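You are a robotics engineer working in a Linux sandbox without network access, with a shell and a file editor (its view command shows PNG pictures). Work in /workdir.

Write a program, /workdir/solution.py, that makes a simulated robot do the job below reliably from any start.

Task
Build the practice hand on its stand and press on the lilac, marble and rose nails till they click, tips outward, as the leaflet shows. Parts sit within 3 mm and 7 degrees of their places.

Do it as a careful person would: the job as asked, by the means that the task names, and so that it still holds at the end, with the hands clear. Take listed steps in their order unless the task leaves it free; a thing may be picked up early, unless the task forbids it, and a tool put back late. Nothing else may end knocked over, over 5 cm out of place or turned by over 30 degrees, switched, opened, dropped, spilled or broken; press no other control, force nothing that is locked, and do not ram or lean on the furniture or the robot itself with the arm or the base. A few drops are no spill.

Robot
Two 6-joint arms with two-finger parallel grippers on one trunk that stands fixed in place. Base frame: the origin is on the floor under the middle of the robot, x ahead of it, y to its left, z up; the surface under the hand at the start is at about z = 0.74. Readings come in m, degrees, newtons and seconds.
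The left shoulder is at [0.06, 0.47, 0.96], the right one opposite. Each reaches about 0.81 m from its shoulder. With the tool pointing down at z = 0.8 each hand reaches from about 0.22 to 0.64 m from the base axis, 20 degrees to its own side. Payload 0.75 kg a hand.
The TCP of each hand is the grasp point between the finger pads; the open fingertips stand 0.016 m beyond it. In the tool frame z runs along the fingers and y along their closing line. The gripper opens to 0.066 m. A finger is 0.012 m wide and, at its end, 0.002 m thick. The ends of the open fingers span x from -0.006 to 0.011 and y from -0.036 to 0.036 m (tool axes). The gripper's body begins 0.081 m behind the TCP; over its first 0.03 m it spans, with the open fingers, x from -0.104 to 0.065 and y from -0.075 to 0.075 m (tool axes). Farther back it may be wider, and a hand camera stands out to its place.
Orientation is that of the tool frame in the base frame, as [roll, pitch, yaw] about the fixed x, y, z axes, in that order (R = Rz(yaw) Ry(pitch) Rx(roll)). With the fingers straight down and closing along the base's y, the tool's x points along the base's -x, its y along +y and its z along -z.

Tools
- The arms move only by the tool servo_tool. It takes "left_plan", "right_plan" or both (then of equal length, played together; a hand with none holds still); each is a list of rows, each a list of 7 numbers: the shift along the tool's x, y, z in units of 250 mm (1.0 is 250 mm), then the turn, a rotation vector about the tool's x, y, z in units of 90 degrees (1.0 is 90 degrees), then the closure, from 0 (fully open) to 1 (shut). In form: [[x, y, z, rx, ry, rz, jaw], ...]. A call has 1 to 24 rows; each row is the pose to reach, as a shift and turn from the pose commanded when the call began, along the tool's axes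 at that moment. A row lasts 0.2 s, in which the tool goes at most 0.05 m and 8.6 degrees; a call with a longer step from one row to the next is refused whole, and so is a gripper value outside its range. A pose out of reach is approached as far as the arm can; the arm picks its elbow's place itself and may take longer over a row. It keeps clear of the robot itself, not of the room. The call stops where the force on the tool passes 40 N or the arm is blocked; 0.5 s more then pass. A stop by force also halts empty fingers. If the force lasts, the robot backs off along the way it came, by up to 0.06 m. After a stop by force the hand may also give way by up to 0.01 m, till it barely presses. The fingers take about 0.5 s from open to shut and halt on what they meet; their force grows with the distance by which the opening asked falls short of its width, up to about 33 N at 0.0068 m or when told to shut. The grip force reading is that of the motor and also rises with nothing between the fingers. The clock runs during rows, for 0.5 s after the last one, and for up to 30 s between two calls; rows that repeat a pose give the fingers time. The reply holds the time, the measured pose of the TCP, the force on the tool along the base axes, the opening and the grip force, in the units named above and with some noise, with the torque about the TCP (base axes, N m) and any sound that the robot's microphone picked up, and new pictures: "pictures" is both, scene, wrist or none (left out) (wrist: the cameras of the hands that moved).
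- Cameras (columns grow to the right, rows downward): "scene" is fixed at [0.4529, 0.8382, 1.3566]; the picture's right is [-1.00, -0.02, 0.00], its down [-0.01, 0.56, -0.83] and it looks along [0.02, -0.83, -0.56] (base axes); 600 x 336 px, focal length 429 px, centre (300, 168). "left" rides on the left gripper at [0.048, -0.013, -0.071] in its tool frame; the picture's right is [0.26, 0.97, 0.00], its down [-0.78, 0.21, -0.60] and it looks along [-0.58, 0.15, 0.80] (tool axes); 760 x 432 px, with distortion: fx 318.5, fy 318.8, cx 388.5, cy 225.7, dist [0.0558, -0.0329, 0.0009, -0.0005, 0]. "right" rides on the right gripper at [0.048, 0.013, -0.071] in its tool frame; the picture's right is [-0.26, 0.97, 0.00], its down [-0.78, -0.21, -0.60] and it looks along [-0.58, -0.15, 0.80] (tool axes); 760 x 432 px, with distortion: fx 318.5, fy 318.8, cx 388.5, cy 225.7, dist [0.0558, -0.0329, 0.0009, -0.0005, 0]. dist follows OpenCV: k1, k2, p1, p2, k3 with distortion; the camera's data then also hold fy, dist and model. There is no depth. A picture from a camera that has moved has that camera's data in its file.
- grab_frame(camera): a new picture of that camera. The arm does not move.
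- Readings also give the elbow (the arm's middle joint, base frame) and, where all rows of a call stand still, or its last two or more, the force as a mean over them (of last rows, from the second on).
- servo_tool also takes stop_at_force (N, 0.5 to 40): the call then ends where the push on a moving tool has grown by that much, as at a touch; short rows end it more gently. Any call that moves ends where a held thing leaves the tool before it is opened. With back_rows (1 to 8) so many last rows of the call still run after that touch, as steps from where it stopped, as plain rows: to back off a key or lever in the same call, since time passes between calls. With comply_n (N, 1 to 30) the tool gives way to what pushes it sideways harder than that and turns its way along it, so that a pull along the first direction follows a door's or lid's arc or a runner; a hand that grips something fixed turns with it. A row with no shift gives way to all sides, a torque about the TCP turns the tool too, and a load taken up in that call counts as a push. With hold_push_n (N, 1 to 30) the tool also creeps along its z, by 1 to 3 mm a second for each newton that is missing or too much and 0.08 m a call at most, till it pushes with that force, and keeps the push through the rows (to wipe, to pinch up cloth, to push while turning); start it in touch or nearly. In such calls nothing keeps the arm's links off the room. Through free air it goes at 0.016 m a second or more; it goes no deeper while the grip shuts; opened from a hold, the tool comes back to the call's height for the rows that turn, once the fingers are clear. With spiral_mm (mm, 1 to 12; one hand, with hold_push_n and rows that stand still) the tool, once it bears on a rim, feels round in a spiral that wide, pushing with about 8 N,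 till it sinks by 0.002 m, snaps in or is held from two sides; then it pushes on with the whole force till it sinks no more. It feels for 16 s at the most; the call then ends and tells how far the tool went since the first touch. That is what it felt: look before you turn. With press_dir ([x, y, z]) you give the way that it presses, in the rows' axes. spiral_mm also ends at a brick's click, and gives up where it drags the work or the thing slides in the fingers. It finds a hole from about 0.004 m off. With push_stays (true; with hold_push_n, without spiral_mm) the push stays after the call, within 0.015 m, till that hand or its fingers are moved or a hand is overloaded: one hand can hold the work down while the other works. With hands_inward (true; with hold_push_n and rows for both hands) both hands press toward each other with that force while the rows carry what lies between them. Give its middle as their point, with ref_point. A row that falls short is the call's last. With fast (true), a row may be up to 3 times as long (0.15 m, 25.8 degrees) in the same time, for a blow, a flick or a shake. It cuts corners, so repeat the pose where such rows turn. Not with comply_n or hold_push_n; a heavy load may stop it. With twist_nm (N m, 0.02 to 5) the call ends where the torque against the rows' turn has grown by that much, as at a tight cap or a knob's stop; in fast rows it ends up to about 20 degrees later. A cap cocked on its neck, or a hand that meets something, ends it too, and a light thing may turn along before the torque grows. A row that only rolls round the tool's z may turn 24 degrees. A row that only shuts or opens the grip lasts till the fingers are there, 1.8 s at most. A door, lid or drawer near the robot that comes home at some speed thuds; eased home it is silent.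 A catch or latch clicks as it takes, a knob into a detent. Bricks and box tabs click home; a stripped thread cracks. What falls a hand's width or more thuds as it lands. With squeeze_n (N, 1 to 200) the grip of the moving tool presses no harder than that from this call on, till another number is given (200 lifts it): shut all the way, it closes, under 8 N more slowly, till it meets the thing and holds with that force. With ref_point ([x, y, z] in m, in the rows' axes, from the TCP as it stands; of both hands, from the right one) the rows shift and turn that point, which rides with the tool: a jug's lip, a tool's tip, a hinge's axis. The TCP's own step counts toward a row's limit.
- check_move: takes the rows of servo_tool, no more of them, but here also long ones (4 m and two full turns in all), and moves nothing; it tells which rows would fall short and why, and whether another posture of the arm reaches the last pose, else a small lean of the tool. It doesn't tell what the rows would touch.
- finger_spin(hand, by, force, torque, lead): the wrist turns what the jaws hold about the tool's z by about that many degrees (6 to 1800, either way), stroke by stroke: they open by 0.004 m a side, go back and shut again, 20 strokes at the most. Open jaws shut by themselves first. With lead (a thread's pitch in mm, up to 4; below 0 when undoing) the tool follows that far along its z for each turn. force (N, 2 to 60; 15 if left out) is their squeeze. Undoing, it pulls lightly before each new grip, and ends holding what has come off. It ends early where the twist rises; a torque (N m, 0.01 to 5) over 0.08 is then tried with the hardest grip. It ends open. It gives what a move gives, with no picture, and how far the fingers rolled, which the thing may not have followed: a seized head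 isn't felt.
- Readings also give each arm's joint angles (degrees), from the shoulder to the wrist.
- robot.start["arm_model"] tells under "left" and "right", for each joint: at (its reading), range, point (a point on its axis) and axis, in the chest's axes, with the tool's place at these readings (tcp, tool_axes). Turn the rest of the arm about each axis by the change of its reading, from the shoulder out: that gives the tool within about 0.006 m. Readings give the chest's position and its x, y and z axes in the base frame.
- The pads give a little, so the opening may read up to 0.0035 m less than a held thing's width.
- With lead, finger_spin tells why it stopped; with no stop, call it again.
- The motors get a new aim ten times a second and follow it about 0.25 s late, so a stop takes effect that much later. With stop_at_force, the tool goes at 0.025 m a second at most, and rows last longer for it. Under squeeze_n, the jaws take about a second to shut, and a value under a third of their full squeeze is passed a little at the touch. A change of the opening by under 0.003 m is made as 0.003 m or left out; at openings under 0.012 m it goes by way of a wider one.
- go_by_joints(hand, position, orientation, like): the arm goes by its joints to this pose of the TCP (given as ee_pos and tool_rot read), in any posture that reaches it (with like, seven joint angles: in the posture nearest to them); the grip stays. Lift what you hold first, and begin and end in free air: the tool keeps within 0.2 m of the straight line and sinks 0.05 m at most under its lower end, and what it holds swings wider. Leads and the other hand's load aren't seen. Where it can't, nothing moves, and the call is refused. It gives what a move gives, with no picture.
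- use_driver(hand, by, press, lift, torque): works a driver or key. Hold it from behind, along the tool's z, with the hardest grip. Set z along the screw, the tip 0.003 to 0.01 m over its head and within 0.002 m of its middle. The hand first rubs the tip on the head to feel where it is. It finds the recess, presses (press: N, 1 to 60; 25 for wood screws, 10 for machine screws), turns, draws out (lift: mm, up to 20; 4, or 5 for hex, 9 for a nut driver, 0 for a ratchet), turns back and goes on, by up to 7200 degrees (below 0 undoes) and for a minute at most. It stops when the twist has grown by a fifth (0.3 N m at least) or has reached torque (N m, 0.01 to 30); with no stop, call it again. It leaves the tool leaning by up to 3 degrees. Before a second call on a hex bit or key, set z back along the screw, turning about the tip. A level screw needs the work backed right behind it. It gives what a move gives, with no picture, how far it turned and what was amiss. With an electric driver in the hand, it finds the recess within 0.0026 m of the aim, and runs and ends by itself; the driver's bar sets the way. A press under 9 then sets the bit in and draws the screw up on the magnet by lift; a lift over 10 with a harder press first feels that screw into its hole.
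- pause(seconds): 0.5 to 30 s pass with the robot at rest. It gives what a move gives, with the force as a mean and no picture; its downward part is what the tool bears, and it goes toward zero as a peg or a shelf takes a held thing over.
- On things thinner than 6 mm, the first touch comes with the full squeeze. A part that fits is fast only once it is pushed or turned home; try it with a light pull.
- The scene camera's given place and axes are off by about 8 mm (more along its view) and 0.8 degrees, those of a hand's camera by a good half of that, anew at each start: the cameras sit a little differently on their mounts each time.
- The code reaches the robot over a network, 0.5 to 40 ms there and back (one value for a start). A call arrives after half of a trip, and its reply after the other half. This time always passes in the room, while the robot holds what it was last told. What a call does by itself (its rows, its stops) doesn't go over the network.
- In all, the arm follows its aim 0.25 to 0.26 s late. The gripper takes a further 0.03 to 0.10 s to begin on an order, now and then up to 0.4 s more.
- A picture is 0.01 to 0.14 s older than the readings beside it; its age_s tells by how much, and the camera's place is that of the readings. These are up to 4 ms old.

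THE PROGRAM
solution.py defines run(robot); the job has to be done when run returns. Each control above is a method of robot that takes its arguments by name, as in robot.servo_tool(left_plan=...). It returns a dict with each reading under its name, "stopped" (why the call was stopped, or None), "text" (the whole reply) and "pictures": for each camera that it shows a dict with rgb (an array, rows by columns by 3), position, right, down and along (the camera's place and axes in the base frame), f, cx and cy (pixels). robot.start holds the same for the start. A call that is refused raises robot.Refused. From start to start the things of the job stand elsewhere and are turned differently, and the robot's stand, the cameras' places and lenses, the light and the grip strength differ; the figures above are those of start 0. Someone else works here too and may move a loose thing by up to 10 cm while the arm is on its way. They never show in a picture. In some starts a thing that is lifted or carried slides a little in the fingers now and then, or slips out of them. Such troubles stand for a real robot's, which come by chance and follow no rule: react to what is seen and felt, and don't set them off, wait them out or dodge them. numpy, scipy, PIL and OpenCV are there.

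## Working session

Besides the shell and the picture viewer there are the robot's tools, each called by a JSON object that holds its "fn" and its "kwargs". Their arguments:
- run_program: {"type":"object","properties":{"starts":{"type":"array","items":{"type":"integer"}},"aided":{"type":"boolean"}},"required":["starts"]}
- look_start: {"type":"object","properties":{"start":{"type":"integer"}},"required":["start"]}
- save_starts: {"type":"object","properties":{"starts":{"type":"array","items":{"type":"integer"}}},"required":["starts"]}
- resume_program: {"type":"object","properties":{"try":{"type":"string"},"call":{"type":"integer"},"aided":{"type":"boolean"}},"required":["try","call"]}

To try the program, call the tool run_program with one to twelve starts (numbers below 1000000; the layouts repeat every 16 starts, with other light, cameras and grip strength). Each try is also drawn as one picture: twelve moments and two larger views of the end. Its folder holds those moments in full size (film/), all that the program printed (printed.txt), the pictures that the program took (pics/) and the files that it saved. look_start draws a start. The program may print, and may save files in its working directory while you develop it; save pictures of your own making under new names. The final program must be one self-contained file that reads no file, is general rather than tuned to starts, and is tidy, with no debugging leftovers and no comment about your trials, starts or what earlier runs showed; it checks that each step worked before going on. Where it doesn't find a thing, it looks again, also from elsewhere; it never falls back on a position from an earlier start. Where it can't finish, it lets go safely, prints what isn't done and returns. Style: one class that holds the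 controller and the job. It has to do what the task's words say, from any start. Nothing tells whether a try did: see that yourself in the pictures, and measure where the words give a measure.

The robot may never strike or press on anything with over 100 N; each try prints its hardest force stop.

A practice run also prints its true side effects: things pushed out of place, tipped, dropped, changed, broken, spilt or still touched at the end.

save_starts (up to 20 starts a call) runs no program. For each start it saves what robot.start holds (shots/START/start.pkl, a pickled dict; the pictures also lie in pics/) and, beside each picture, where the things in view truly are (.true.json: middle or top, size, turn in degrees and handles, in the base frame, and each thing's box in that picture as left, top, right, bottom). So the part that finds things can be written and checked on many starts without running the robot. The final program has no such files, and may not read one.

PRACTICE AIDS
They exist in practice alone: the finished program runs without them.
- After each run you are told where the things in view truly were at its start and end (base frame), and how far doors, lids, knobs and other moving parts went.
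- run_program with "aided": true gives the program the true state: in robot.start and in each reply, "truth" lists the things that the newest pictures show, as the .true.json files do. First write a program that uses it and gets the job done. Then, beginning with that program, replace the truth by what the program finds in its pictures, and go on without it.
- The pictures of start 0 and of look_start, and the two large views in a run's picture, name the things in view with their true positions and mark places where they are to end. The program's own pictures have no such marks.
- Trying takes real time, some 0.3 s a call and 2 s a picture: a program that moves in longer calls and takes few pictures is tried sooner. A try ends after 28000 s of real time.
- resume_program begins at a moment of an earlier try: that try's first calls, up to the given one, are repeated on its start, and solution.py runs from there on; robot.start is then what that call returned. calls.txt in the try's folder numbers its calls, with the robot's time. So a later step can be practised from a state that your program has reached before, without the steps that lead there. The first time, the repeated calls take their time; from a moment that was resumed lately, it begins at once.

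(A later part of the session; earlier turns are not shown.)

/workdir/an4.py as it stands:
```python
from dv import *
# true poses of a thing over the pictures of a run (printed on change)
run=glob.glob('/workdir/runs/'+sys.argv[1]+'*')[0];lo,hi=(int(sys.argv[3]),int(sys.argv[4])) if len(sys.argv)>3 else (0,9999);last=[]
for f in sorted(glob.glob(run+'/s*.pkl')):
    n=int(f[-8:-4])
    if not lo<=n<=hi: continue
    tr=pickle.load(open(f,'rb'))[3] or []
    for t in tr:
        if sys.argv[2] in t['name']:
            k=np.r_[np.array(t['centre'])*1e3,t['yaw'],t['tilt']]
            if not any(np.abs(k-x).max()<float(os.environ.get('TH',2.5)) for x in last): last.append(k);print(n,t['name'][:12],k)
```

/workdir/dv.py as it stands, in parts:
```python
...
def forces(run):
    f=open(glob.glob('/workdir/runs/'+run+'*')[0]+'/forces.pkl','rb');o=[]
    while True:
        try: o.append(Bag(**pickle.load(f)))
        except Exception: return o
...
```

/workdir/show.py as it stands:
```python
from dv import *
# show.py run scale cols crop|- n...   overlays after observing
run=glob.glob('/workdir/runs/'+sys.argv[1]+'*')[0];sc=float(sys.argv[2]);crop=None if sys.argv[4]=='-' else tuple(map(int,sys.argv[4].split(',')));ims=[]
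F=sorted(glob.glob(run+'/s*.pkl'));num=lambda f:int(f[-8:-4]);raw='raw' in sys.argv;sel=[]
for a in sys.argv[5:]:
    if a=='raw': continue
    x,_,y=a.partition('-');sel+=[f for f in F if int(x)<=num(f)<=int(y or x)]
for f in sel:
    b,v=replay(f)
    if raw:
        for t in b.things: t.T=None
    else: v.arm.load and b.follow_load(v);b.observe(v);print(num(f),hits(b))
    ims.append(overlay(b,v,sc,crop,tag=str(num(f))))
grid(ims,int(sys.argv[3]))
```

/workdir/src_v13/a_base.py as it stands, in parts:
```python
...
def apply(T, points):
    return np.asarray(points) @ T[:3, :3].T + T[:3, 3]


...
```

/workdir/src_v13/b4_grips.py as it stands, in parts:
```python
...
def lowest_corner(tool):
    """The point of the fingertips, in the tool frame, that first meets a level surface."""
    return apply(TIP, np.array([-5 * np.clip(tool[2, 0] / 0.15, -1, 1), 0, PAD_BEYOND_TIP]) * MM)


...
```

{"fn": "run_program", "kwargs": {"starts": [156,172,188,204,149,158,159,160,161,162,163,150], "aided": true}}

```text
start 156: the program ran to its end; ended at 1636 s after 784 calls; force stops 0; side effects: none; picture: runs/092_start156/film.png
truly, at the start (base frame, m): hand stand middle [0.522, 0.018, 0.759], turned 86.0 degrees; purple cradle bar middle [0.352, 0.161, 0.756], turned 8.0 degrees; practice palm middle [0.508, 0.237, 0.758], turned -86.0 degrees; long practice finger middle [0.411, -0.179, 0.754], turned -1.0 degrees; practice thumb middle [0.541, -0.145, 0.755], turned -123.0 degrees; medium practice finger middle [0.487, -0.22, 0.754], turned -90.0 degrees; short practice finger middle [0.495, -0.26, 0.754], turned -90.0 degrees; medium practice finger middle [0.442, -0.357, 0.748], turned 71.0 degrees; marble nail middle [0.372, -0.14,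 0.76], turned -90.0 degrees; lilac nail middle [0.372, -0.18, 0.76], turned -90.0 degrees; rose nail middle [0.372, -0.22, 0.76], turned -90.0 degrees; marble nail middle [0.372, -0.26, 0.76], turned -90.0 degrees; finger board middle [0.445, -0.22, 0.749], turned -90.0 degrees; palm board middle [0.441, 0.219, 0.743], turned -87.0 degrees
truly, at the end (base frame, m): hand stand middle [0.383, -0.006, 0.759], turned 89.0 degrees; purple cradle bar middle [0.449, -0.018, 0.76], turned 89.0 degrees; practice palm middle [0.356, -0.009, 0.776], turned 88.0 degrees; long practice finger middle [0.453, -0.002, 0.775], turned 97.0 degrees; practice thumb middle [0.387, 0.047, 0.775], turned 142.0 degrees; medium practice finger middle [0.443, 0.025, 0.775], turned 111.0 degrees; short practice finger middle [0.433, -0.057, 0.775], turned 65.0 degrees; medium practice finger middle [0.447, -0.033, 0.775], turned 80.0 degrees; marble nail middle [0.489, -0.04, 0.78], turned 83.0 degrees; lilac nail middle [0.464, -0.072, 0.781], turned 66.0 degrees; rose nail middle [0.407, 0.073, 0.78], turned 141.0 degrees; marble nail middle [0.5, 0.004, 0.78], turned 94.0 degrees; lilac nail middle [0.482, 0.04, 0.78], turned 105.0 degrees; palm board middle [0.441, 0.219, 0.743], turned -87.0 degrees; finger board middle [0.445, -0.22, 0.749], turned -90.0 degrees
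index finger: the medium finger is not where it was
thumb: the thumb cannot be fitted as it lies in the jaws
index nail: the index nail did not click
The hand is built and all five nails have clicked.

start 172: the program ran to its end; ended at 1334 s after 611 calls; force stops 1, the hardest at 40 N; side effects: none; picture: runs/092_start172/film.png
truly, at the start (base frame, m): hand stand middle [0.522, 0.018, 0.759], turned 86.0 degrees; purple cradle bar middle [0.352, 0.161, 0.756], turned 8.0 degrees; practice palm middle [0.508, 0.237, 0.758], turned -86.0 degrees; long practice finger middle [0.411, -0.179, 0.754], turned -1.0 degrees; practice thumb middle [0.541, -0.145, 0.755], turned -123.0 degrees; medium practice finger middle [0.487, -0.22, 0.754], turned -90.0 degrees; short practice finger middle [0.495, -0.26, 0.754], turned -90.0 degrees; medium practice finger middle [0.442, -0.357, 0.748], turned 71.0 degrees; marble nail middle [0.372, -0.14, 0.76], turned -90.0 degrees; lilac nail middle [0.372, -0.18, 0.76], turned -90.0 degrees; rose nail middle [0.372, -0.22, 0.76], turned -90.0 degrees; marble nail middle [0.372, -0.26, 0.76], turned -90.0 degrees; finger board middle [0.445, -0.22, 0.749], turned -90.0 degrees; palm board middle [0.441, 0.219, 0.743], turned -87.0 degrees
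truly, at the end (base frame, m): hand stand middle [0.39, -0.022, 0.759], turned 83.0 degrees; purple cradle bar middle [0.454, -0.04, 0.76], turned 82.0 degrees; practice palm middle [0.363, -0.023, 0.776], turned 83.0 degrees; long practice finger middle [0.46, -0.027, 0.775], turned 88.0 degrees; practice thumb middle [0.4, 0.03, 0.775], turned 135.0 degrees; medium practice finger middle [0.452, 0.002, 0.775], turned 104.0 degrees; short practice finger middle [0.435, -0.077, 0.775], turned 60.0 degrees; medium practice finger middle [0.454, -0.052, 0.775], turned 79.0 degrees; lilac nail middle [0.37, -0.184, 0.76], turned -91.0 degrees; rose nail middle [0.37, -0.224, 0.76], turned -91.0 degrees; lilac nail middle [0.369, -0.304, 0.76], turned -91.0 degrees; palm board middle [0.441, 0.219, 0.743], turned -87.0 degrees; finger board middle [0.442, -0.228, 0.749], turned -91.0 degrees
cradle bar: the stand is not where it was
ring nail: the right hand was stopped
no marble nail is to be seen
Not done: ring nail, index nail, little nail, thumb nail

start 188: the program ran to its end; ended at 3673 s after 1713 calls; force stops 2, the hardest at 45 N; side effects: none; picture: runs/092_start188/film.png
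truly, at the start (base frame, m): hand stand middle [0.522, 0.018, 0.759], turned 86.0 degrees; purple cradle bar middle [0.352, 0.161, 0.756], turned 8.0 degrees; practice palm middle [0.508, 0.237, 0.758], turned -86.0 degrees; long practice finger middle [0.411, -0.179, 0.754], turned -1.0 degrees; practice thumb middle [0.541, -0.145, 0.755], turned -123.0 degrees; medium practice finger middle [0.487, -0.22, 0.754], turned -90.0 degrees; short practice finger middle [0.495, -0.26, 0.754], turned -90.0 degrees; medium practice finger middle [0.442, -0.357, 0.748], turned 71.0 degrees; marble nail middle [0.372, -0.14, 0.76], turned -90.0 degrees; lilac nail middle [0.372, -0.18, 0.76], turned -90.0 degrees; rose nail middle [0.372, -0.22, 0.76], turned -90.0 degrees; marble nail middle [0.372, -0.26, 0.76], turned -90.0 degrees; lilac nail middle [0.372, -0.3, 0.76], turned -90.0 degrees; finger board middle [0.445, -0.22, 0.749], turned -90.0 degrees; palm board middle [0.441, 0.219, 0.743], turned -87.0 degrees
truly, at the end (base frame, m): hand stand middle [0.368, -0.02, 0.759], turned 90.0 degrees; purple cradle bar middle [0.434, -0.03, 0.76], turned 91.0 degrees; practice palm middle [0.341, -0.024, 0.776], turned 91.0 degrees; long practice finger middle [0.437, -0.014, 0.775], turned 98.0 degrees; practice thumb middle [0.369, 0.032, 0.775], turned 143.0 degrees; medium practice finger middle [0.425, 0.014, 0.775], turned 113.0 degrees; short practice finger middle [0.419, -0.067, 0.775], turned 72.0 degrees; medium practice finger middle [0.433, -0.043, 0.775], turned 83.0 degrees; marble nail middle [0.484, -0.007, 0.78], turned 99.0 degrees; lilac nail middle [0.452, -0.077, 0.781], turned 76.0 degrees; rose nail middle [0.389, 0.058, 0.78], turned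 142.0 degrees; marble nail middle [0.475, -0.048, 0.78], turned 81.0 degrees; lilac nail middle [0.463, 0.03, 0.78], turned 112.0 degrees; palm board middle [0.439, 0.222, 0.743], turned -87.0 degrees; finger board middle [0.447, -0.224, 0.749], turned -90.0 degrees
middle nail: the right hand was stopped
ring nail: the right hand was stopped
ring nail: the ring nail did not click
little nail: the right hand finds nothing to press on
little nail: the lilac nail is not where it was
little nail: the lilac nail could not be gripped as it lay
little nail: the lilac nail slipped out
little nail: the lilac nail does not come to lie as it should
little nail: the jaws did not close on the lilac nail as they should
thumb nail: the thumb nail does not sit in its place
thumb nail: the rose nail could not be gripped as it lay
thumb nail: the rose nail could not be gripped as it lay
thumb nail: out of reach
thumb nail: the rose nail slipped out
The hand is built and all five nails have clicked.

start 204: the program ran to its end; ended at 2543 s after 1194 calls; force stops 0; side effects: none; picture: runs/092_start204/film.png
truly, at the start (base frame, m): hand stand middle [0.522, 0.018, 0.759], turned 86.0 degrees; purple cradle bar middle [0.352, 0.161, 0.756], turned 8.0 degrees; practice palm middle [0.508, 0.237, 0.758], turned -86.0 degrees; long practice finger middle [0.411, -0.179, 0.754], turned -1.0 degrees; practice thumb middle [0.541, -0.145, 0.755], turned -123.0 degrees; medium practice finger middle [0.487, -0.22, 0.754], turned -90.0 degrees; short practice finger middle [0.495, -0.26, 0.754], turned -90.0 degrees; medium practice finger middle [0.442, -0.357, 0.748], turned 71.0 degrees; marble nail middle [0.372, -0.14, 0.76], turned -90.0 degrees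; lilac nail middle [0.372, -0.18, 0.76], turned -90.0 degrees; rose nail middle [0.372, -0.22, 0.76], turned -90.0 degrees; marble nail middle [0.372, -0.26, 0.76], turned -90.0 degrees; lilac nail middle [0.372, -0.3, 0.76], turned -90.0 degrees; finger board middle [0.445, -0.22, 0.749], turned -90.0 degrees; palm board middle [0.441, 0.219, 0.743], turned -87.0 degrees
truly, at the end (base frame, m): hand stand middle [0.369, -0.02, 0.759], turned 88.0 degrees; purple cradle bar middle [0.435, -0.032, 0.76], turned 88.0 degrees; practice palm middle [0.342, -0.024, 0.776], turned 88.0 degrees; long practice finger middle [0.44, -0.018, 0.775], turned 96.0 degrees; practice thumb middle [0.374, 0.031, 0.775], turned 141.0 degrees; medium practice finger middle [0.429, 0.008, 0.775], turned 109.0 degrees; short practice finger middle [0.418, -0.072, 0.775], turned 65.0 degrees; medium practice finger middle [0.434, -0.046, 0.775], turned 83.0 degrees; marble nail middle [0.486, -0.012, 0.78], turned 103.0 degrees; lilac nail middle [0.373, -0.181, 0.76], turned -89.0 degrees; rose nail middle [0.373, -0.221, 0.76], turned -89.0 degrees; marble nail middle [0.499, -0.102, 0.742], turned 30.0 degrees; lilac nail middle [0.375, -0.3, 0.76], turned -89.0 degrees; palm board middle [0.441, 0.219, 0.743], turned -87.0 degrees; finger board middle [0.447, -0.22, 0.749], turned -89.0 degrees
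index finger: the medium finger is not where it was
middle nail: the middle nail did not click
ring nail: the ring nail does not sit in its place
ring nail: the marble nail could not be gripped as it lay
ring nail: the marble nail could not be gripped as it lay
ring nail: the right hand finds nothing to press on
ring nail: the ring nail does not sit in its place
ring nail: the jaws did not close on the marble nail as they should
ring nail: the marble nail could not be gripped as it lay
ring nail: the right hand finds nothing to press on
ring nail: the marble nail is not where it was
ring nail: the marble nail is not where it was
ring nail: the marble nail is not where it was
ring nail: the jaws did not close on the marble nail as they should
the ring nail could not be put in place
Not done: ring nail, index nail, little nail, thumb nail

start 149: the program ran to its end; ended at 1781 s after 890 calls; force stops 0; side effects: none; picture: runs/092_start149/film.png
truly, at the start (base frame, m): hand stand middle [0.472, 0.053, 0.759], turned -84.0 degrees; purple cradle bar middle [0.317, 0.277, 0.756], turned -96.0 degrees; practice palm middle [0.453, 0.287, 0.758], turned 58.0 degrees; long practice finger middle [0.398, -0.089, 0.754], turned -88.0 degrees; practice thumb middle [0.532, -0.146, 0.749], turned 133.0 degrees; medium practice finger middle [0.437, -0.17, 0.754], turned -90.0 degrees; short practice finger middle [0.445, -0.21, 0.754], turned -90.0 degrees; medium practice finger middle [0.396, -0.266, 0.754], turned -113.0 degrees; marble nail middle [0.322, -0.09, 0.76], turned -90.0 degrees; lilac nail middle [0.322, -0.13, 0.76], turned -90.0 degrees; rose nail middle [0.322, -0.17, 0.76], turned -90.0 degrees; marble nail middle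 [0.322, -0.21, 0.76], turned -90.0 degrees; lilac nail middle [0.322, -0.25, 0.76], turned -90.0 degrees; finger board middle [0.395, -0.17, 0.749], turned -90.0 degrees; palm board middle [0.394, 0.268, 0.743], turned -96.0 degrees; leaflet middle [0.748, 0.085, 0.873], turned -105.0 degrees
truly, at the end (base frame, m): hand stand middle [0.472, 0.054, 0.759], turned -85.0 degrees; purple cradle bar middle [0.405, 0.057, 0.76], turned -85.0 degrees; practice palm middle [0.498, 0.061, 0.776], turned -84.0 degrees; long practice finger middle [0.402, 0.042, 0.775], turned -78.0 degrees; practice thumb middle [0.474, 0.002, 0.775], turned -33.0 degrees; medium practice finger middle [0.405, 0.071, 0.775], turned -90.0 degrees; short practice finger middle [0.415, 0.097, 0.775], turned -104.0 degrees; medium practice finger middle [0.417, 0.017, 0.775], turned -63.0 degrees; marble nail middle [0.356, 0.033, 0.78], turned -82.0 degrees; lilac nail middle [0.38, -0.002, 0.78], turned -63.0 degrees; rose nail middle [0.456, -0.025, 0.78], turned -31.0 degrees; marble nail middle [0.363, 0.071, 0.78], turned -94.0 degrees; lilac nail middle [0.382, 0.105, 0.781], turned -103.0 degrees; palm board middle [0.394, 0.268, 0.743], turned -96.0 degrees; finger board middle [0.395, -0.17, 0.749], turned -90.0 degrees
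ring nail: the right hand does not get to its place
The hand is built and all five nails have clicked.

start 158: the program ran to its end; ended at 1586 s after 791 calls; force stops 0; side effects: none; picture: runs/092_start158/film.png
truly, at the start (base frame, m): hand stand middle [0.509, 0.003, 0.759], turned -85.0 degrees; purple cradle bar middle [0.326, 0.15, 0.755], turned 72.0 degrees; practice palm middle [0.484, 0.202, 0.758], turned -149.0 degrees; long practice finger middle [0.482, -0.14, 0.754], turned -90.0 degrees; practice thumb middle [0.447, -0.2, 0.755], turned -126.0 degrees; medium practice finger middle [0.58, -0.19, 0.748], turned 178.0 degrees; short practice finger middle [0.495, -0.26, 0.754], turned -90.0 degrees; medium practice finger middle [0.487, -0.3, 0.754], turned -90.0 degrees; marble nail middle [0.372, -0.14, 0.76], turned -90.0 degrees; lilac nail middle [0.372, -0.18, 0.76], turned -90.0 degrees; rose nail middle [0.372, -0.22, 0.76], turned -90.0 degrees; marble nail middle [0.372, -0.26, 0.76], turned -90.0 degrees; lilac nail middle [0.372, -0.3, 0.76], turned -90.0 degrees; finger board middle [0.445, -0.22, 0.749], turned -90.0 degrees; palm board middle [0.438, 0.224, 0.743], turned -105.0 degrees
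truly, at the end (base frame, m): hand stand middle [0.468, 0.027, 0.759], turned -82.0 degrees; purple cradle bar middle [0.402, 0.027, 0.76], turned -82.0 degrees; practice palm middle [0.495, 0.035, 0.776], turned -82.0 degrees; long practice finger middle [0.399, 0.013, 0.775], turned -77.0 degrees; practice thumb middle [0.473, -0.025, 0.775], turned -30.0 degrees; medium practice finger middle [0.4, 0.042, 0.775], turned -90.0 degrees; short practice finger middle [0.41, 0.068, 0.775], turned -103.0 degrees; medium practice finger middle [0.415, -0.013, 0.775], turned -61.0 degrees; marble nail middle [0.353, 0.003, 0.78], turned -80.0 degrees; lilac nail middle [0.379, -0.033, 0.78], turned -62.0 degrees; rose nail middle [0.457, -0.054, 0.78], turned -29.0 degrees; marble nail middle [0.358, 0.042, 0.78], turned -92.0 degrees; lilac nail middle [0.377, 0.075, 0.781], turned -103.0 degrees; palm board middle [0.435, 0.229, 0.743], turned -104.0 degrees; finger board middle [0.445, -0.22, 0.749], turned -90.0 degrees
ring finger: the medium finger is not where it was
The hand is built and all five nails have clicked.

start 159: the program ran to its end; ended at 1825 s after 885 calls; force stops 0; side effects: none; picture: runs/092_start159/film.png
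truly, at the start (base frame, m): hand stand middle [0.479, 0.081, 0.759], turned -93.0 degrees; purple cradle bar middle [0.37, 0.303, 0.756], turned -90.0 degrees; practice palm middle [0.482, 0.302, 0.758], turned -90.0 degrees; long practice finger middle [0.482, -0.09, 0.754], turned -90.0 degrees; practice thumb middle [0.496, -0.13, 0.755], turned -90.0 degrees; medium practice finger middle [0.487, -0.17, 0.754], turned -90.0 degrees; short practice finger middle [0.588, -0.223, 0.748], turned -57.0 degrees; medium practice finger middle [0.487, -0.25, 0.754], turned -90.0 degrees; marble nail middle [0.372, -0.09, 0.76], turned -90.0 degrees; lilac nail middle [0.372, -0.13, 0.76], turned -90.0 degrees; rose nail middle [0.372, -0.17, 0.76], turned -90.0 degrees; marble nail middle [0.372, -0.21, 0.76], turned -90.0 degrees; lilac nail middle [0.372, -0.25, 0.76], turned -90.0 degrees; finger board middle [0.445, -0.17, 0.749], turned -90.0 degrees; palm board middle [0.448, 0.302, 0.743], turned -90.0 degrees; leaflet middle [0.752, 0.121, 0.873], turned -82.0 degrees
truly, at the end (base frame, m): hand stand middle [0.479, 0.082, 0.759], turned -94.0 degrees; purple cradle bar middle [0.414, 0.097, 0.76], turned -94.0 degrees; practice palm middle [0.507, 0.085, 0.776], turned -94.0 degrees; long practice finger middle [0.409, 0.082, 0.775], turned -86.0 degrees; practice thumb middle [0.472, 0.03, 0.775], turned -43.0 degrees; medium practice finger middle [0.419, 0.055, 0.775], turned -73.0 degrees; short practice finger middle [0.431, 0.134, 0.775], turned -113.0 degrees; medium practice finger middle [0.414, 0.112, 0.775], turned -102.0 degrees; marble nail middle [0.373, 0.12, 0.78], turned -101.0 degrees; lilac nail middle [0.379, 0.043, 0.78], turned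 -72.0 degrees; rose nail middle [0.45, 0.006, 0.78], turned -42.0 degrees; marble nail middle [0.362, 0.079, 0.78], turned -87.0 degrees; lilac nail middle [0.4, 0.147, 0.781], turned -112.0 degrees; palm board middle [0.448, 0.302, 0.743], turned -90.0 degrees; finger board middle [0.445, -0.17, 0.749], turned -90.0 degrees
middle finger: the long finger is not where it was
The hand is built and all five nails have clicked.

start 160: the program ran to its end; ended at 1488 s after 754 calls; force stops 0; side effects: none; picture: runs/092_start160/film.png
truly, at the start (base frame, m): hand stand middle [0.452, 0.057, 0.759], turned -85.0 degrees; purple cradle bar middle [0.325, 0.247, 0.756], turned 74.0 degrees; practice palm middle [0.491, 0.302, 0.758], turned -57.0 degrees; long practice finger middle [0.432, -0.09, 0.754], turned -90.0 degrees; practice thumb middle [0.446, -0.13, 0.755], turned -90.0 degrees; medium practice finger middle [0.437, -0.17, 0.754], turned -90.0 degrees; short practice finger middle [0.445, -0.21, 0.754], turned -90.0 degrees; medium practice finger middle [0.402, -0.284, 0.748], turned 91.0 degrees; marble nail middle [0.322, -0.09, 0.76], turned -90.0 degrees; lilac nail middle [0.322, -0.13, 0.76], turned -90.0 degrees; rose nail middle [0.322, -0.17, 0.76], turned -90.0 degrees; marble nail middle [0.322, -0.21, 0.76], turned -90.0 degrees; lilac nail middle [0.322, -0.25, 0.76], turned -90.0 degrees; finger board middle [0.395, -0.17, 0.749], turned -90.0 degrees; palm board middle [0.416, 0.277, 0.743], turned -89.0 degrees
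truly, at the end (base frame, m): hand stand middle [0.452, 0.057, 0.759], turned -85.0 degrees; purple cradle bar middle [0.386, 0.06, 0.76], turned -85.0 degrees; practice palm middle [0.479, 0.064, 0.776], turned -84.0 degrees; long practice finger middle [0.383, 0.046, 0.775], turned -78.0 degrees; practice thumb middle [0.454, 0.004, 0.775], turned -33.0 degrees; medium practice finger middle [0.398, 0.02, 0.775], turned -63.0 degrees; short practice finger middle [0.396, 0.1, 0.775], turned -103.0 degrees; medium practice finger middle [0.383, 0.075, 0.775], turned -91.0 degrees; marble nail middle [0.337, 0.036, 0.78], turned -80.0 degrees; lilac nail middle [0.36, 0.002, 0.78], turned -66.0 degrees; rose nail middle [0.436, -0.024, 0.78], turned -34.0 degrees; marble nail middle [0.342, 0.076, 0.78], turned -91.0 degrees; lilac nail middle [0.363, 0.108, 0.781], turned -102.0 degrees; palm board middle [0.416, 0.277, 0.743], turned -89.0 degrees; finger board middle [0.395, -0.17, 0.749], turned -90.0 degrees
The hand is built and all five nails have clicked.

start 161: the program ran to its end; ended at 1807 s after 912 calls; force stops 0; side effects: none; picture: runs/092_start161/film.png
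truly, at the start (base frame, m): hand stand middle [0.483, 0.049, 0.759], turned -92.0 degrees; purple cradle bar middle [0.336, 0.3, 0.755], turned -45.0 degrees; practice palm middle [0.515, 0.258, 0.758], turned -154.0 degrees; long practice finger middle [0.585, -0.119, 0.748], turned 170.0 degrees; practice thumb middle [0.496, -0.13, 0.755], turned -90.0 degrees; medium practice finger middle [0.487, -0.17, 0.754], turned -90.0 degrees; short practice finger middle [0.495, -0.21, 0.754], turned -90.0 degrees; medium practice finger middle [0.47, -0.302, 0.748], turned 121.0 degrees; marble nail middle [0.372, -0.09, 0.76], turned -90.0 degrees; lilac nail middle [0.372, -0.13, 0.76], turned -90.0 degrees; rose nail middle [0.372, -0.17, 0.76], turned -90.0 degrees; marble nail middle [0.372, -0.21, 0.76], turned -90.0 degrees; lilac nail middle [0.372, -0.25, 0.76], turned -90.0 degrees; finger board middle [0.445, -0.17, 0.749], turned -90.0 degrees; palm board middle [0.46, 0.275, 0.743], turned -90.0 degrees
truly, at the end (base frame, m): hand stand middle [0.483, 0.049, 0.759], turned -92.0 degrees; purple cradle bar middle [0.417, 0.062, 0.76], turned -91.0 degrees; practice palm middle [0.51, 0.053, 0.776], turned -91.0 degrees; long practice finger middle [0.412, 0.047, 0.775], turned -86.0 degrees; practice thumb middle [0.479, -0.003, 0.775], turned -39.0 degrees; medium practice finger middle [0.422, 0.02, 0.775], turned -73.0 degrees; short practice finger middle [0.433, 0.099, 0.775], turned -112.0 degrees; medium practice finger middle [0.417, 0.075, 0.775], turned -99.0 degrees; marble nail middle [0.365, 0.044, 0.78], turned -86.0 degrees; lilac nail middle [0.382, 0.008, 0.78], turned -74.0 degrees; rose nail middle [0.459, -0.028, 0.78], turned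 -40.0 degrees; marble nail middle [0.376, 0.082, 0.78], turned -99.0 degrees; lilac nail middle [0.402, 0.112, 0.781], turned -112.0 degrees; palm board middle [0.46, 0.275, 0.743], turned -90.0 degrees; finger board middle [0.445, -0.17, 0.749], turned -90.0 degrees
index nail: the index nail does not sit in its place
The hand is built and all five nails have clicked.

start 162: the program ran to its end; ended at 1820 s after 907 calls; force stops 0; side effects: none; picture: runs/092_start162/film.png
truly, at the start (base frame, m): hand stand middle [0.55, 0.071, 0.759], turned -92.0 degrees; purple cradle bar middle [0.384, 0.28, 0.753], turned -105.0 degrees; practice palm middle [0.539, 0.275, 0.758], turned 76.0 degrees; long practice finger middle [0.517, -0.045, 0.748], turned 148.0 degrees; practice thumb middle [0.546, -0.13, 0.755], turned -90.0 degrees; medium practice finger middle [0.537, -0.17, 0.754], turned -90.0 degrees; short practice finger middle [0.652, -0.221, 0.748], turned 4.0 degrees; medium practice finger middle [0.524, -0.209, 0.754], turned -77.0 degrees; marble nail middle [0.422, -0.09, 0.76], turned -90.0 degrees; lilac nail middle [0.422, -0.13, 0.76], turned -90.0 degrees; rose nail middle [0.422, -0.17, 0.76], turned -90.0 degrees; marble nail middle [0.422, -0.21, 0.76], turned -90.0 degrees; lilac nail middle [0.422, -0.25, 0.76], turned -90.0 degrees; finger board middle [0.495, -0.17, 0.749], turned -90.0 degrees; palm board middle [0.52, 0.303, 0.743], turned -108.0 degrees
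truly, at the end (base frame, m): hand stand middle [0.509, 0.096, 0.759], turned -92.0 degrees; purple cradle bar middle [0.444, 0.108, 0.76], turned -93.0 degrees; practice palm middle [0.537, 0.099, 0.776], turned -92.0 degrees; long practice finger middle [0.438, 0.093, 0.775], turned -85.0 degrees; practice thumb middle [0.505, 0.045, 0.775], turned -42.0 degrees; medium practice finger middle [0.451, 0.066, 0.775], turned -71.0 degrees; short practice finger middle [0.461, 0.146, 0.775], turned -113.0 degrees; medium practice finger middle [0.445, 0.123, 0.775], turned -100.0 degrees; marble nail middle [0.392, 0.089, 0.78], turned -88.0 degrees; lilac nail middle [0.411, 0.052, 0.78], turned -70.0 degrees; rose nail middle [0.483, 0.02, 0.78], turned -42.0 degrees; marble nail middle [0.404, 0.13, 0.78], turned -99.0 degrees; lilac nail middle [0.43, 0.159, 0.781], turned -116.0 degrees; palm board middle [0.52, 0.303, 0.743], turned -108.0 degrees; finger board middle [0.495, -0.17, 0.749], turned -90.0 degrees
middle finger: the long finger is not where it was
index finger: the medium finger is not where it was
The hand is built and all five nails have clicked.

start 163: the program ran to its end; ended at 1757 s after 749 calls; force stops 0; side effects: none; picture: runs/092_start163/film.png
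truly, at the start (base frame, m): hand stand middle [0.476, 0.068, 0.759], turned -87.0 degrees; purple cradle bar middle [0.286, 0.204, 0.754], turned 105.0 degrees; practice palm middle [0.493, 0.277, 0.758], turned -16.0 degrees; long practice finger middle [0.432, -0.09, 0.754], turned -90.0 degrees; practice thumb middle [0.446, -0.13, 0.755], turned -90.0 degrees; medium practice finger middle [0.437, -0.17, 0.754], turned -90.0 degrees; short practice finger middle [0.449, -0.211, 0.754], turned 77.0 degrees; medium practice finger middle [0.433, -0.299, 0.749], turned -53.0 degrees; marble nail middle [0.322, -0.09, 0.76], turned -90.0 degrees; lilac nail middle [0.322, -0.13, 0.76], turned -90.0 degrees; rose nail middle [0.322, -0.17, 0.76], turned -90.0 degrees; marble nail middle [0.322, -0.21, 0.76], turned -90.0 degrees; lilac nail middle [0.322, -0.25, 0.76], turned -90.0 degrees; finger board middle [0.395, -0.17, 0.749], turned -90.0 degrees; palm board middle [0.41, 0.275, 0.743], turned -90.0 degrees; leaflet middle [0.708, 0.04, 0.873], turned -91.0 degrees
truly, at the end (base frame, m): hand stand middle [0.476, 0.07, 0.759], turned -88.0 degrees; practice palm middle [0.504, 0.075, 0.776], turned -88.0 degrees; practice thumb middle [0.475, 0.017, 0.775], turned -36.0 degrees; medium practice finger middle [0.364, 0.009, 0.748], turned -170.0 degrees; medium practice finger middle [0.358, 0.092, 0.76], turned -112.0 degrees; marble nail middle [0.356, 0.057, 0.78], turned -82.0 degrees; lilac nail middle [0.321, -0.13, 0.76], turned -90.0 degrees; rose nail middle [0.321, -0.17, 0.76], turned -90.0 degrees; marble nail middle [0.29, -0.03, 0.742], turned -69.0 degrees; lilac nail middle [0.321, -0.25, 0.76], turned -90.0 degrees; palm board middle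 [0.41, 0.275, 0.743], turned -90.0 degrees; finger board middle [0.395, -0.17, 0.749], turned -90.0 degrees
ring nail: the marble nail is not where it was
ring nail: the jaws did not close on the marble nail as they should
ring nail: the jaws did not close on the marble nail as they should
ring nail: the jaws did not close on the marble nail as they should
ring nail: the marble nail is not where it was
no long finger is to be seen
Not done: middle finger, index finger, ring finger, little finger, thumb, ring nail, index nail, little nail, thumb nail

start 150: the program ran to its end; ended at 2497 s after 1268 calls; force stops 1, the hardest at 40 N; side effects: none; picture: runs/092_start150/film.png
truly, at the start (base frame, m): hand stand middle [0.487, 0.005, 0.759], turned -88.0 degrees; purple cradle bar middle [0.325, 0.189, 0.755], turned 63.0 degrees; practice palm middle [0.485, 0.228, 0.758], turned 16.0 degrees; long practice finger middle [0.482, -0.14, 0.754], turned -90.0 degrees; practice thumb middle [0.496, -0.18, 0.755], turned -90.0 degrees; medium practice finger middle [0.487, -0.22, 0.754], turned -90.0 degrees; short practice finger middle [0.495, -0.26, 0.754], turned -90.0 degrees; medium practice finger middle [0.457, -0.32, 0.754], turned -88.0 degrees; marble nail middle [0.372, -0.14, 0.76], turned -90.0 degrees; lilac nail middle [0.372, -0.18, 0.76], turned -90.0 degrees; rose nail middle [0.372, -0.22, 0.76], turned -90.0 degrees; marble nail middle [0.372, -0.26, 0.76], turned -90.0 degrees; lilac nail middle [0.372, -0.3, 0.76], turned -90.0 degrees; finger board middle [0.445, -0.22, 0.749], turned -90.0 degrees; palm board middle [0.449, 0.219, 0.743], turned -90.0 degrees
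truly, at the end (base frame, m): hand stand middle [0.459, 0.028, 0.759], turned -89.0 degrees; purple cradle bar middle [0.393, 0.037, 0.76], turned -89.0 degrees; practice palm middle [0.486, 0.033, 0.776], turned -89.0 degrees; long practice finger middle [0.389, 0.023, 0.775], turned -83.0 degrees; practice thumb middle [0.458, -0.023, 0.775], turned -37.0 degrees; medium practice finger middle [0.4, -0.004, 0.775], turned -68.0 degrees; short practice finger middle [0.408, 0.076, 0.775], turned -110.0 degrees; medium practice finger middle [0.393, 0.051, 0.775], turned -95.0 degrees; marble nail middle [0.343, 0.017, 0.78], turned -79.0 degrees; lilac nail middle [0.362, -0.02, 0.78], turned -69.0 degrees; rose nail middle [0.438, -0.05, 0.78], turned -37.0 degrees; marble nail middle [0.351, 0.055, 0.78], turned -92.0 degrees; lilac nail middle [0.376, 0.088, 0.781], turned -109.0 degrees; finger board middle [0.445, -0.22, 0.749], turned -90.0 degrees; palm board middle [0.451, 0.217, 0.743], turned -90.0 degrees
middle nail: the middle nail did not click
middle nail: the middle nail lies askew
little nail: the little nail does not sit in its place
little nail: the lilac nail does not come to lie as it should
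little nail: the left hand finds nothing to press on
little nail: the left hand was stopped
The hand is built and all five nails have clicked.
```

```bash
cd /workdir; cat lg.py; python3 lg.py 092_start163 430 700 mid | cut -c1-170 | head -90
```

```text
import sys,glob,re
# lg.py RUN [start] [from] [to] : brief log;  'all' shows looks in full
a=[x for x in sys.argv[1:] if x not in('all','mid')];full='all' in sys.argv;mid='mid' in sys.argv
for d in sorted(glob.glob('/workdir/runs/%s*'%a[0])):
    print('#####',d.split('/')[-1]);lo,hi=(int(a[1]),int(a[2])) if len(a)>2 else (0,99999)
    last=None
    for l in open(d+'/log.txt'):
        l=l.rstrip()
        try: n=int(l[:4])
        except: continue
        if not lo<=n<=hi: continue
        if 'out of reach, appr' in l:
            if last is not None and n-last<45: last=n;continue
            last=n;l=l[:11]+'>> '+l.split('>>')[1].split()[0]+' '+l.split('(row')[1][:80]
        if full: print(l[:260])
        elif mid:
            if '  press ' not in l: print(re.sub(r'look (.) .*?( \| off|$)',r'look \1\2',l)[:150])
        elif re.search(r'!!|>>|shift|set_aside|SLIDE|NUDGE|pass_over',l) and 'heard: snap' not in l: print(l[:130])
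    if len(a)<3:
        L=open(d+'/log.txt').read().splitlines();print(L[-1][:60]);print(open(d+'/printed.txt').read().splitlines()[-1][:150])
##### 092_start163
 432 1109s    >> heard: snap
 439 1124s == DONE middle nail [ 0.1 -0.4  0.1  0.1  0.1  0.2]
 439 1124s == ring nail failures 0
 439 1128s grasp marble nail right cost 16 lean 0 at [ 318.8 -211.8  758.1] relay
 441 1132s   look r
 443 1135s   look r
 451 1141s   width 13.7 [ 0.  -0.7 -1.1 -0.2 -0.  -0. ]
 451 1141s put_down [291.  -41.2 738.3]
 457 1152s let_go
 465 1162s   look r
 467 1165s   look r
 469 1169s   look r
 472 1174s   look r
 475 1182s grasp marble nail left cost 8 lean 6 at [287.7 -35.6 739.6]
 480 1191s   look l
 482 1195s   look l
 482 1195s   !! in grasp the marble nail is not where it was
 482 1195s recover
 483 1196s review
 485 1200s   look l
 485 1200s == ring nail failures 1
 487 1203s   look l
 489 1206s   look l
 492 1212s   look l
 494 1218s grasp marble nail right cost 40 lean 8 at [350.4  31.2 739.4] relay
 499 1228s   look r
 501 1230s   look r
 505 1238s   look r
 514 1255s   !! in grasp the jaws did not close on the marble nail as they should
 514 1255s recover
 515 1256s review
 519 1265s   look l
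 519 1265s == ring nail failures 2
 521 1270s   look l
 523 1275s   look l
 525 1279s   look l
 528 1284s   look l
 530 1292s grasp marble nail left cost 21 lean 8 at [348.7  30.8 740.6]
 532 1296s   look l
 534 1298s   look l
 538 1306s   look l
 548 1327s   !! in grasp the jaws did not close on the marble nail as they should
 548 1327s recover
 549 1329s review
 552 1337s   look l
 552 1337s == ring nail failures 3
 554 1342s   look l
 556 1345s   look l
 558 1348s   look l
 561 1354s   look l
 563 1362s grasp marble nail left cost 30 lean 8 at [352.7  33.4 739.3]
 566 1368s   look l
 568 1370s   look l
 572 1379s   look l
 579 1395s   !! in grasp the jaws did not close on the marble nail as they should
 579 1395s recover
 580 1397s review
 583 1404s   look l
 583 1404s == ring nail failures 4
 585 1410s   look l
 587 1415s   look l
 589 1419s   look l
 591 1422s   look l
 594 1428s   look l
 596 1447s grasp marble nail left cost 92 lean 48 at [352.6  32.4 739.3] relay
 598 1455s   look l
 600 1458s   look l
 604 1471s   look l
 604 1471s   !! in grasp the marble nail is not where it was
 604 1471s recover
 605 1473s review
 609 1480s   look l
 609 1480s review
 611 1487s   look l
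 611 1487s review
 613 1493s   look l
 613 1493s == palm failures 0
 615 1500s   look l
 617 1510s   look l
 620 1522s   look l
 620 1522s grasp palm left cost 8 lean 30 at [494.3   6.7 761.5]
 624 1534s   look l
 626 1542s   look l
 632 1551s   width 55.599999999999994 [-0.   0.2 -0.7  0.1  0.   0. ]
 632 1551s present
 634 1558s   look l
 636 1571s   look l | off [-0.9 -2.  34.8 -2.5  0.3  0.2]
 638 1579s   look l | off [ 1.   1.5 22.5  1.1 -0.4  0. ]
 640 1584s   aligned  | off [ 0.4 -0.5 16.9  0.6  0.1 -0.1]
```

```bash
cd /workdir; python3 an4.py 092_start163 marble 450 530 | cut -c1-170 | head; python3 show.py 092_start163 0.66 3 - 465 467 475 480 482 485 487 489 499
```

```text
465 marble nail [358.  54. 780. -82.   0.]
465 marble nail [ 290.  -34.  742. -150.    0.]
482 marble nail [ 352.   32.  742. -136.    0.]
505 marble nail [358.  58. 780. -84.   0.]
465 stan:0.74/0.2 crad:0.59/0.5 palm:0.66/0.2 long:0.70/0.6 marb:0.65/0.6 medi:0.78/0.7 medi:0.74/0.7 shor:0.76/0.6 thum:0.74/0.7 lila:0.87/1.0 rose:0.87/1.0
467 stan:0.88/0.1 crad:0.66/0.2 medi:0.78/0.7 marb:0.84/1.0 lila:0.88/0.5
475 crad:0.57/0.3 medi:0.49/0.3 marb:0.46/1.0
480 crad:0.49/0.2 long:0.70/0.5 marb:0.84/0.6 medi:0.82/0.3 marb:0.85/1.0 lila:0.87/1.0 lila:0.84/1.0 rose:0.85/1.0
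482 crad:0.59/0.1 medi:0.83/0.3 lila:0.86/1.0 lila:0.81/1.0 rose:0.87/1.0
485 stan:0.83/0.6 crad:0.57/0.6 palm:0.79/0.5 long:0.72/0.7 marb:0.86/0.8 medi:0.83/0.7 medi:0.81/0.8 shor:0.85/0.8 thum:0.76/0.7 marb:0.74/0.7
487 stan:0.85/0.6 crad:0.50/0.4 palm:0.74/0.5 long:0.74/0.6 marb:0.71/0.8 medi:0.81/0.8 medi:0.85/0.5 shor:0.84/0.3 thum:0.71/0.7 marb:0.85/1.0
489 stan:0.87/0.3 crad:0.70/0.6 palm:0.80/0.3 long:0.78/0.5 marb:0.86/0.9 medi:0.83/0.5 medi:0.78/0.7 shor:0.86/0.7 thum:0.77/0.2 marb:0.81/1.0 lila:0.87/1.0 lila:0.85/0.9 rose:0.88/1.0
499 crad:0.48/0.4 palm:0.69/0.1 long:0.80/0.3 marb:0.81/1.0 medi:0.79/0.5 medi:0.70/0.3 shor:0.83/0.3 thum:0.75/0.4 marb:0.51/1.0
```

View /workdir/v/a.png

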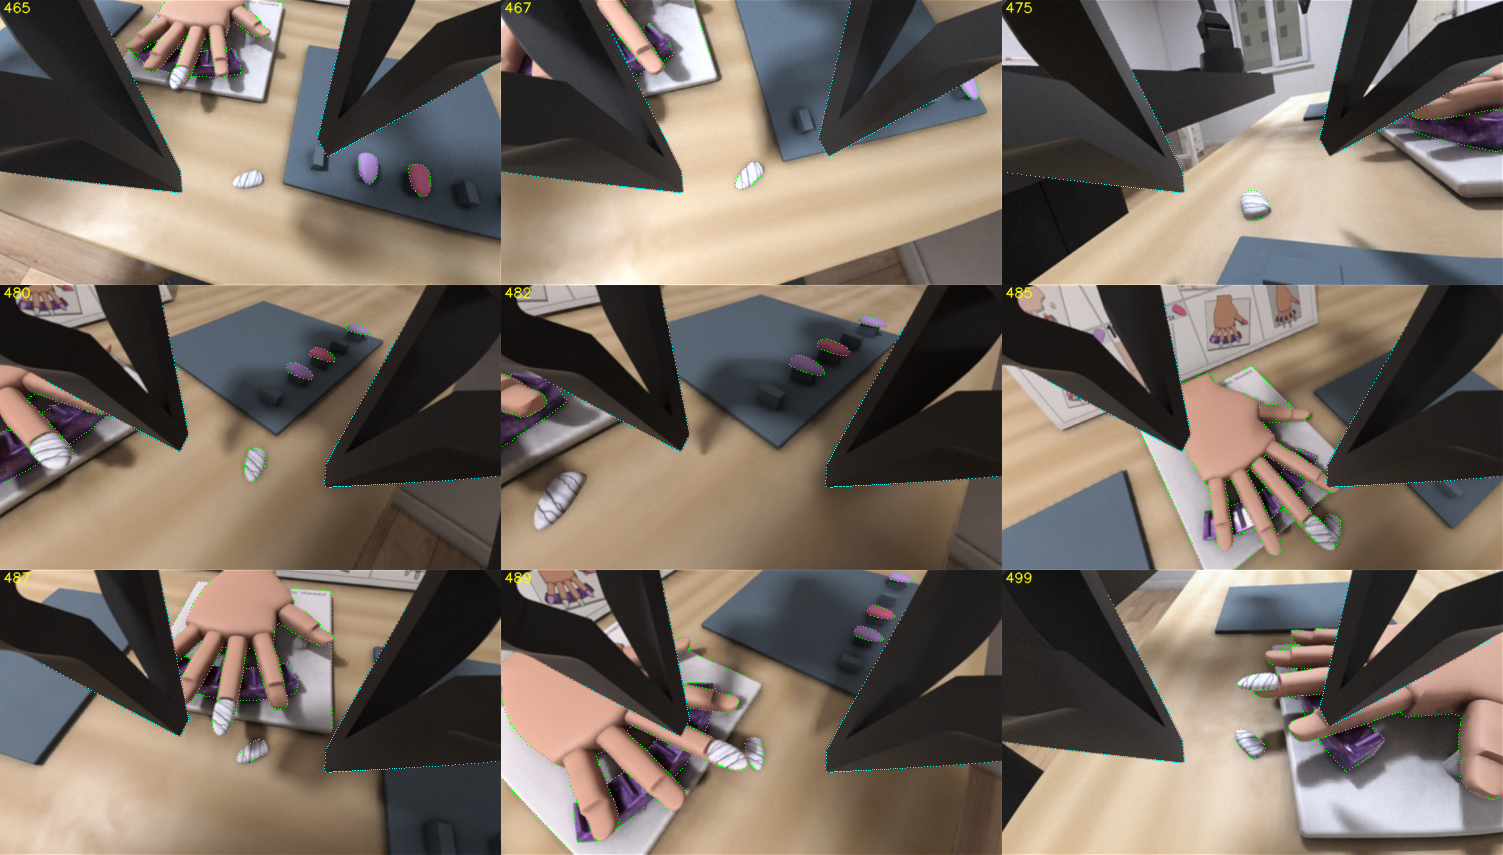

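```bash
cd /workdir; cat > fl.py <<'P'
from dv import *
# fl.py RUN from to : tool path and forces
for c in forces(sys.argv[1]):
    if int(sys.argv[2])<=c.n<=int(sys.argv[3]):
        T=c.tool; print(c.n,c.arm[0],'/'.join(c.who[-4:-1]),apply(T,lowest_corner(T))*1e3,'z',(T[:3,2]*10).round(),'f',np.array(c.f),'w%.0f'%c.w,c.stopped or '')
P
python3 fl.py 092_start163 505 514;python3 fl.py 092_start163 538 548; python3 fl.py 092_start163 597 607; python3 show.py 092_start163 0.66 3 - 505 538 598 600 604 609
```

```text
505 r grasp/reach_for/look [350.6  26.8 751. ] z [ -0.   1. -10.] f [ 0.5 -3.2  8. ] w44 
506 r grasp/reach_for/settle [350.5  26.5 750.7] z [ -0.   1. -10.] f [-0.4 -1.7  2.7] w44 
507 r grasp/reach_for/bear_down [350.8  25.9 751.5] z [ -0.   1. -10.] f [-2.1 -4.   2.7] w45 
508 r grasp/reach_for/bear_down [351.   23.7 747.5] z [ -0.   1. -10.] f [-4.1 -7.3  2. ] w45 
509 r grasp/reach_for/bear_down [350.4  23.3 744.7] z [ -0.   1. -10.] f [ -6.7 -11.4   4.6] w45 
510 r grasp/reach_for/bear_down [351.   24.3 744. ] z [ -0.   1. -10.] f [ 0.8  1.3 14. ] w44 
511 r fetch/grasp/reach_for [350.6  23.9 744.4] z [ -0.   1. -10.] f [-2.9 -5.4  2.5] w44 
512 r install/fetch/grasp [350.6  24.  744.5] z [ -0.   1. -10.] f [-1.8 -2.9  0.6] w0 
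513 r install/fetch/grasp [350.7  24.1 744.5] z [ -0.   1. -10.] f [-1.2 -1.2  0.1] w0 
514 r install/fetch/grasp [350.6  24.1 744.6] z [ -0.   1. -10.] f [-0.8 -2.1  0.3] w25 
538 l grasp/reach_for/look [355.   25.  742.7] z [ -1.   1. -10.] f [-6.   8.3 -0.8] w20 
539 l grasp/reach_for/settle [355.6  24.7 738.5] z [ -1.   1. -10.] f [ 0.7 -1.  -0.6] w20 
540 l grasp/reach_for/settle [356.5  23.4 739. ] z [ -1.   1. -10.] f [ 5.8 -9.  -0.3] w21 
541 l grasp/reach_for/settle [355.7  24.2 741.4] z [ -1.   1. -10.] f [-0.3  0.  -1.2] w21 
542 l grasp/reach_for/bear_down [356.8  23.6 741.1] z [ -1.   1. -10.] f [ 3.1 -4.5  0.2] w21 
543 l grasp/reach_for/bear_down [356.3  25.6 739.9] z [ -1.   1. -10.] f [-3.6  6.   1.2] w21 
544 l grasp/reach_for/bear_down [356.1  26.  738.9] z [ -1.   1. -10.] f [-3.2  5.7  6.4] w20 
545 l fetch/grasp/reach_for [357.5  24.3 740. ] z [ -1.   1. -10.] f [ 4.1 -7.7  0.4] w21 
546 l install/fetch/grasp [360.   24.7 743.7] z [ -1.   1. -10.] f [-1.9  3.5 -0.2] w0 
547 l install/fetch/grasp [360.   24.6 743.8] z [ -1.   1. -10.] f [-1.4  2.4 -0.4] w0 
548 l install/fetch/grasp [359.4  24.  743.9] z [ -1.   1. -10.] f [-4.2  5.9  0.2] w25 
597 l grasp/reach_for/travel [296.7  55.8 759.3] z [ 7. -3. -7.] f [-1.1  1.2 -0.2] w66 
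598 l grasp/reach_for/look [296.7  55.8 759.3] z [ 7. -3. -7.] f [ 0.5  1.5 -1.4] w66 
599 l grasp/reach_for/move [348.2  31.9 783.8] z [ 7. -3. -7.] f [-0.8  0.9 -0.8] w66 
600 l grasp/reach_for/look [348.2  31.9 783.8] z [ 7. -3. -7.] f [-1.1  0.  -1.7] w66 
601 l fetch/grasp/reach_for [348.4  32.  783.8] z [ 7. -3. -7.] f [ 0.9 -1.7 -1.1] w45 
602 l grasp/reach_for/settle [349.6  32.5 780.1] z [ 7. -3. -7.] f [-0.9  2.2  2. ] w45 
603 l grasp/reach_for/move [349.5  33.7 739.8] z [ 7. -3. -7.] f [ 0.7 -1.7 -0.9] w45 
604 l grasp/reach_for/look [349.4  33.7 739.8] z [ 7. -3. -7.] f [ 1.2 -1.9 -3. ] w45 
605 l recover/rise/move [350.1  33.8 769.7] z [ 7. -3. -7.] f [ 0.6  0.2 -0.1] w45 
606 l audit/review/inspect [349.9  34.1 769.5] z [ 7. -3. -7.] f [-0.2  0.4 -0.3] w66 
607 l review/inspect/travel [400.3  85.  869.3] z [  1.   2. -10.] f [-7.7  9.  -1.1] w66 
505 crad:0.58/0.4 long:0.56/0.2 marb:0.66/0.8 medi:0.66/0.6 medi:0.77/0.1 marb:0.72/1.0
538 stan:0.87/0.1 crad:0.56/0.1 long:0.01/0.2 marb:0.72/0.6 medi:0.82/0.2 medi:0.78/0.6 marb:0.86/1.0
598 stan:0.78/0.2 crad:0.72/0.3 palm:0.66/0.4 long:0.85/0.4 marb:0.87/1.0 medi:0.82/0.3 thum:0.52/0.4 marb:0.80/0.9 lila:0.85/0.3
600 stan:0.70/0.2 crad:0.62/0.6 palm:0.70/0.2 long:0.79/0.5 marb:0.72/0.9 medi:0.69/0.5 medi:0.81/0.5 shor:0.70/0.7 thum:0.69/0.5 marb:0.79/0.8
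604 stan:0.63/0.1 crad:0.66/0.2 marb:0.02/0.4 medi:0.11/0.6
609 stan:0.63/0.6 crad:0.58/0.5 palm:0.00/0.5 long:0.10/0.7 marb:0.00/1.0 medi:0.03/0.6 medi:0.05/0.8 shor:0.06/0.7 thum:0.00/0.7
```

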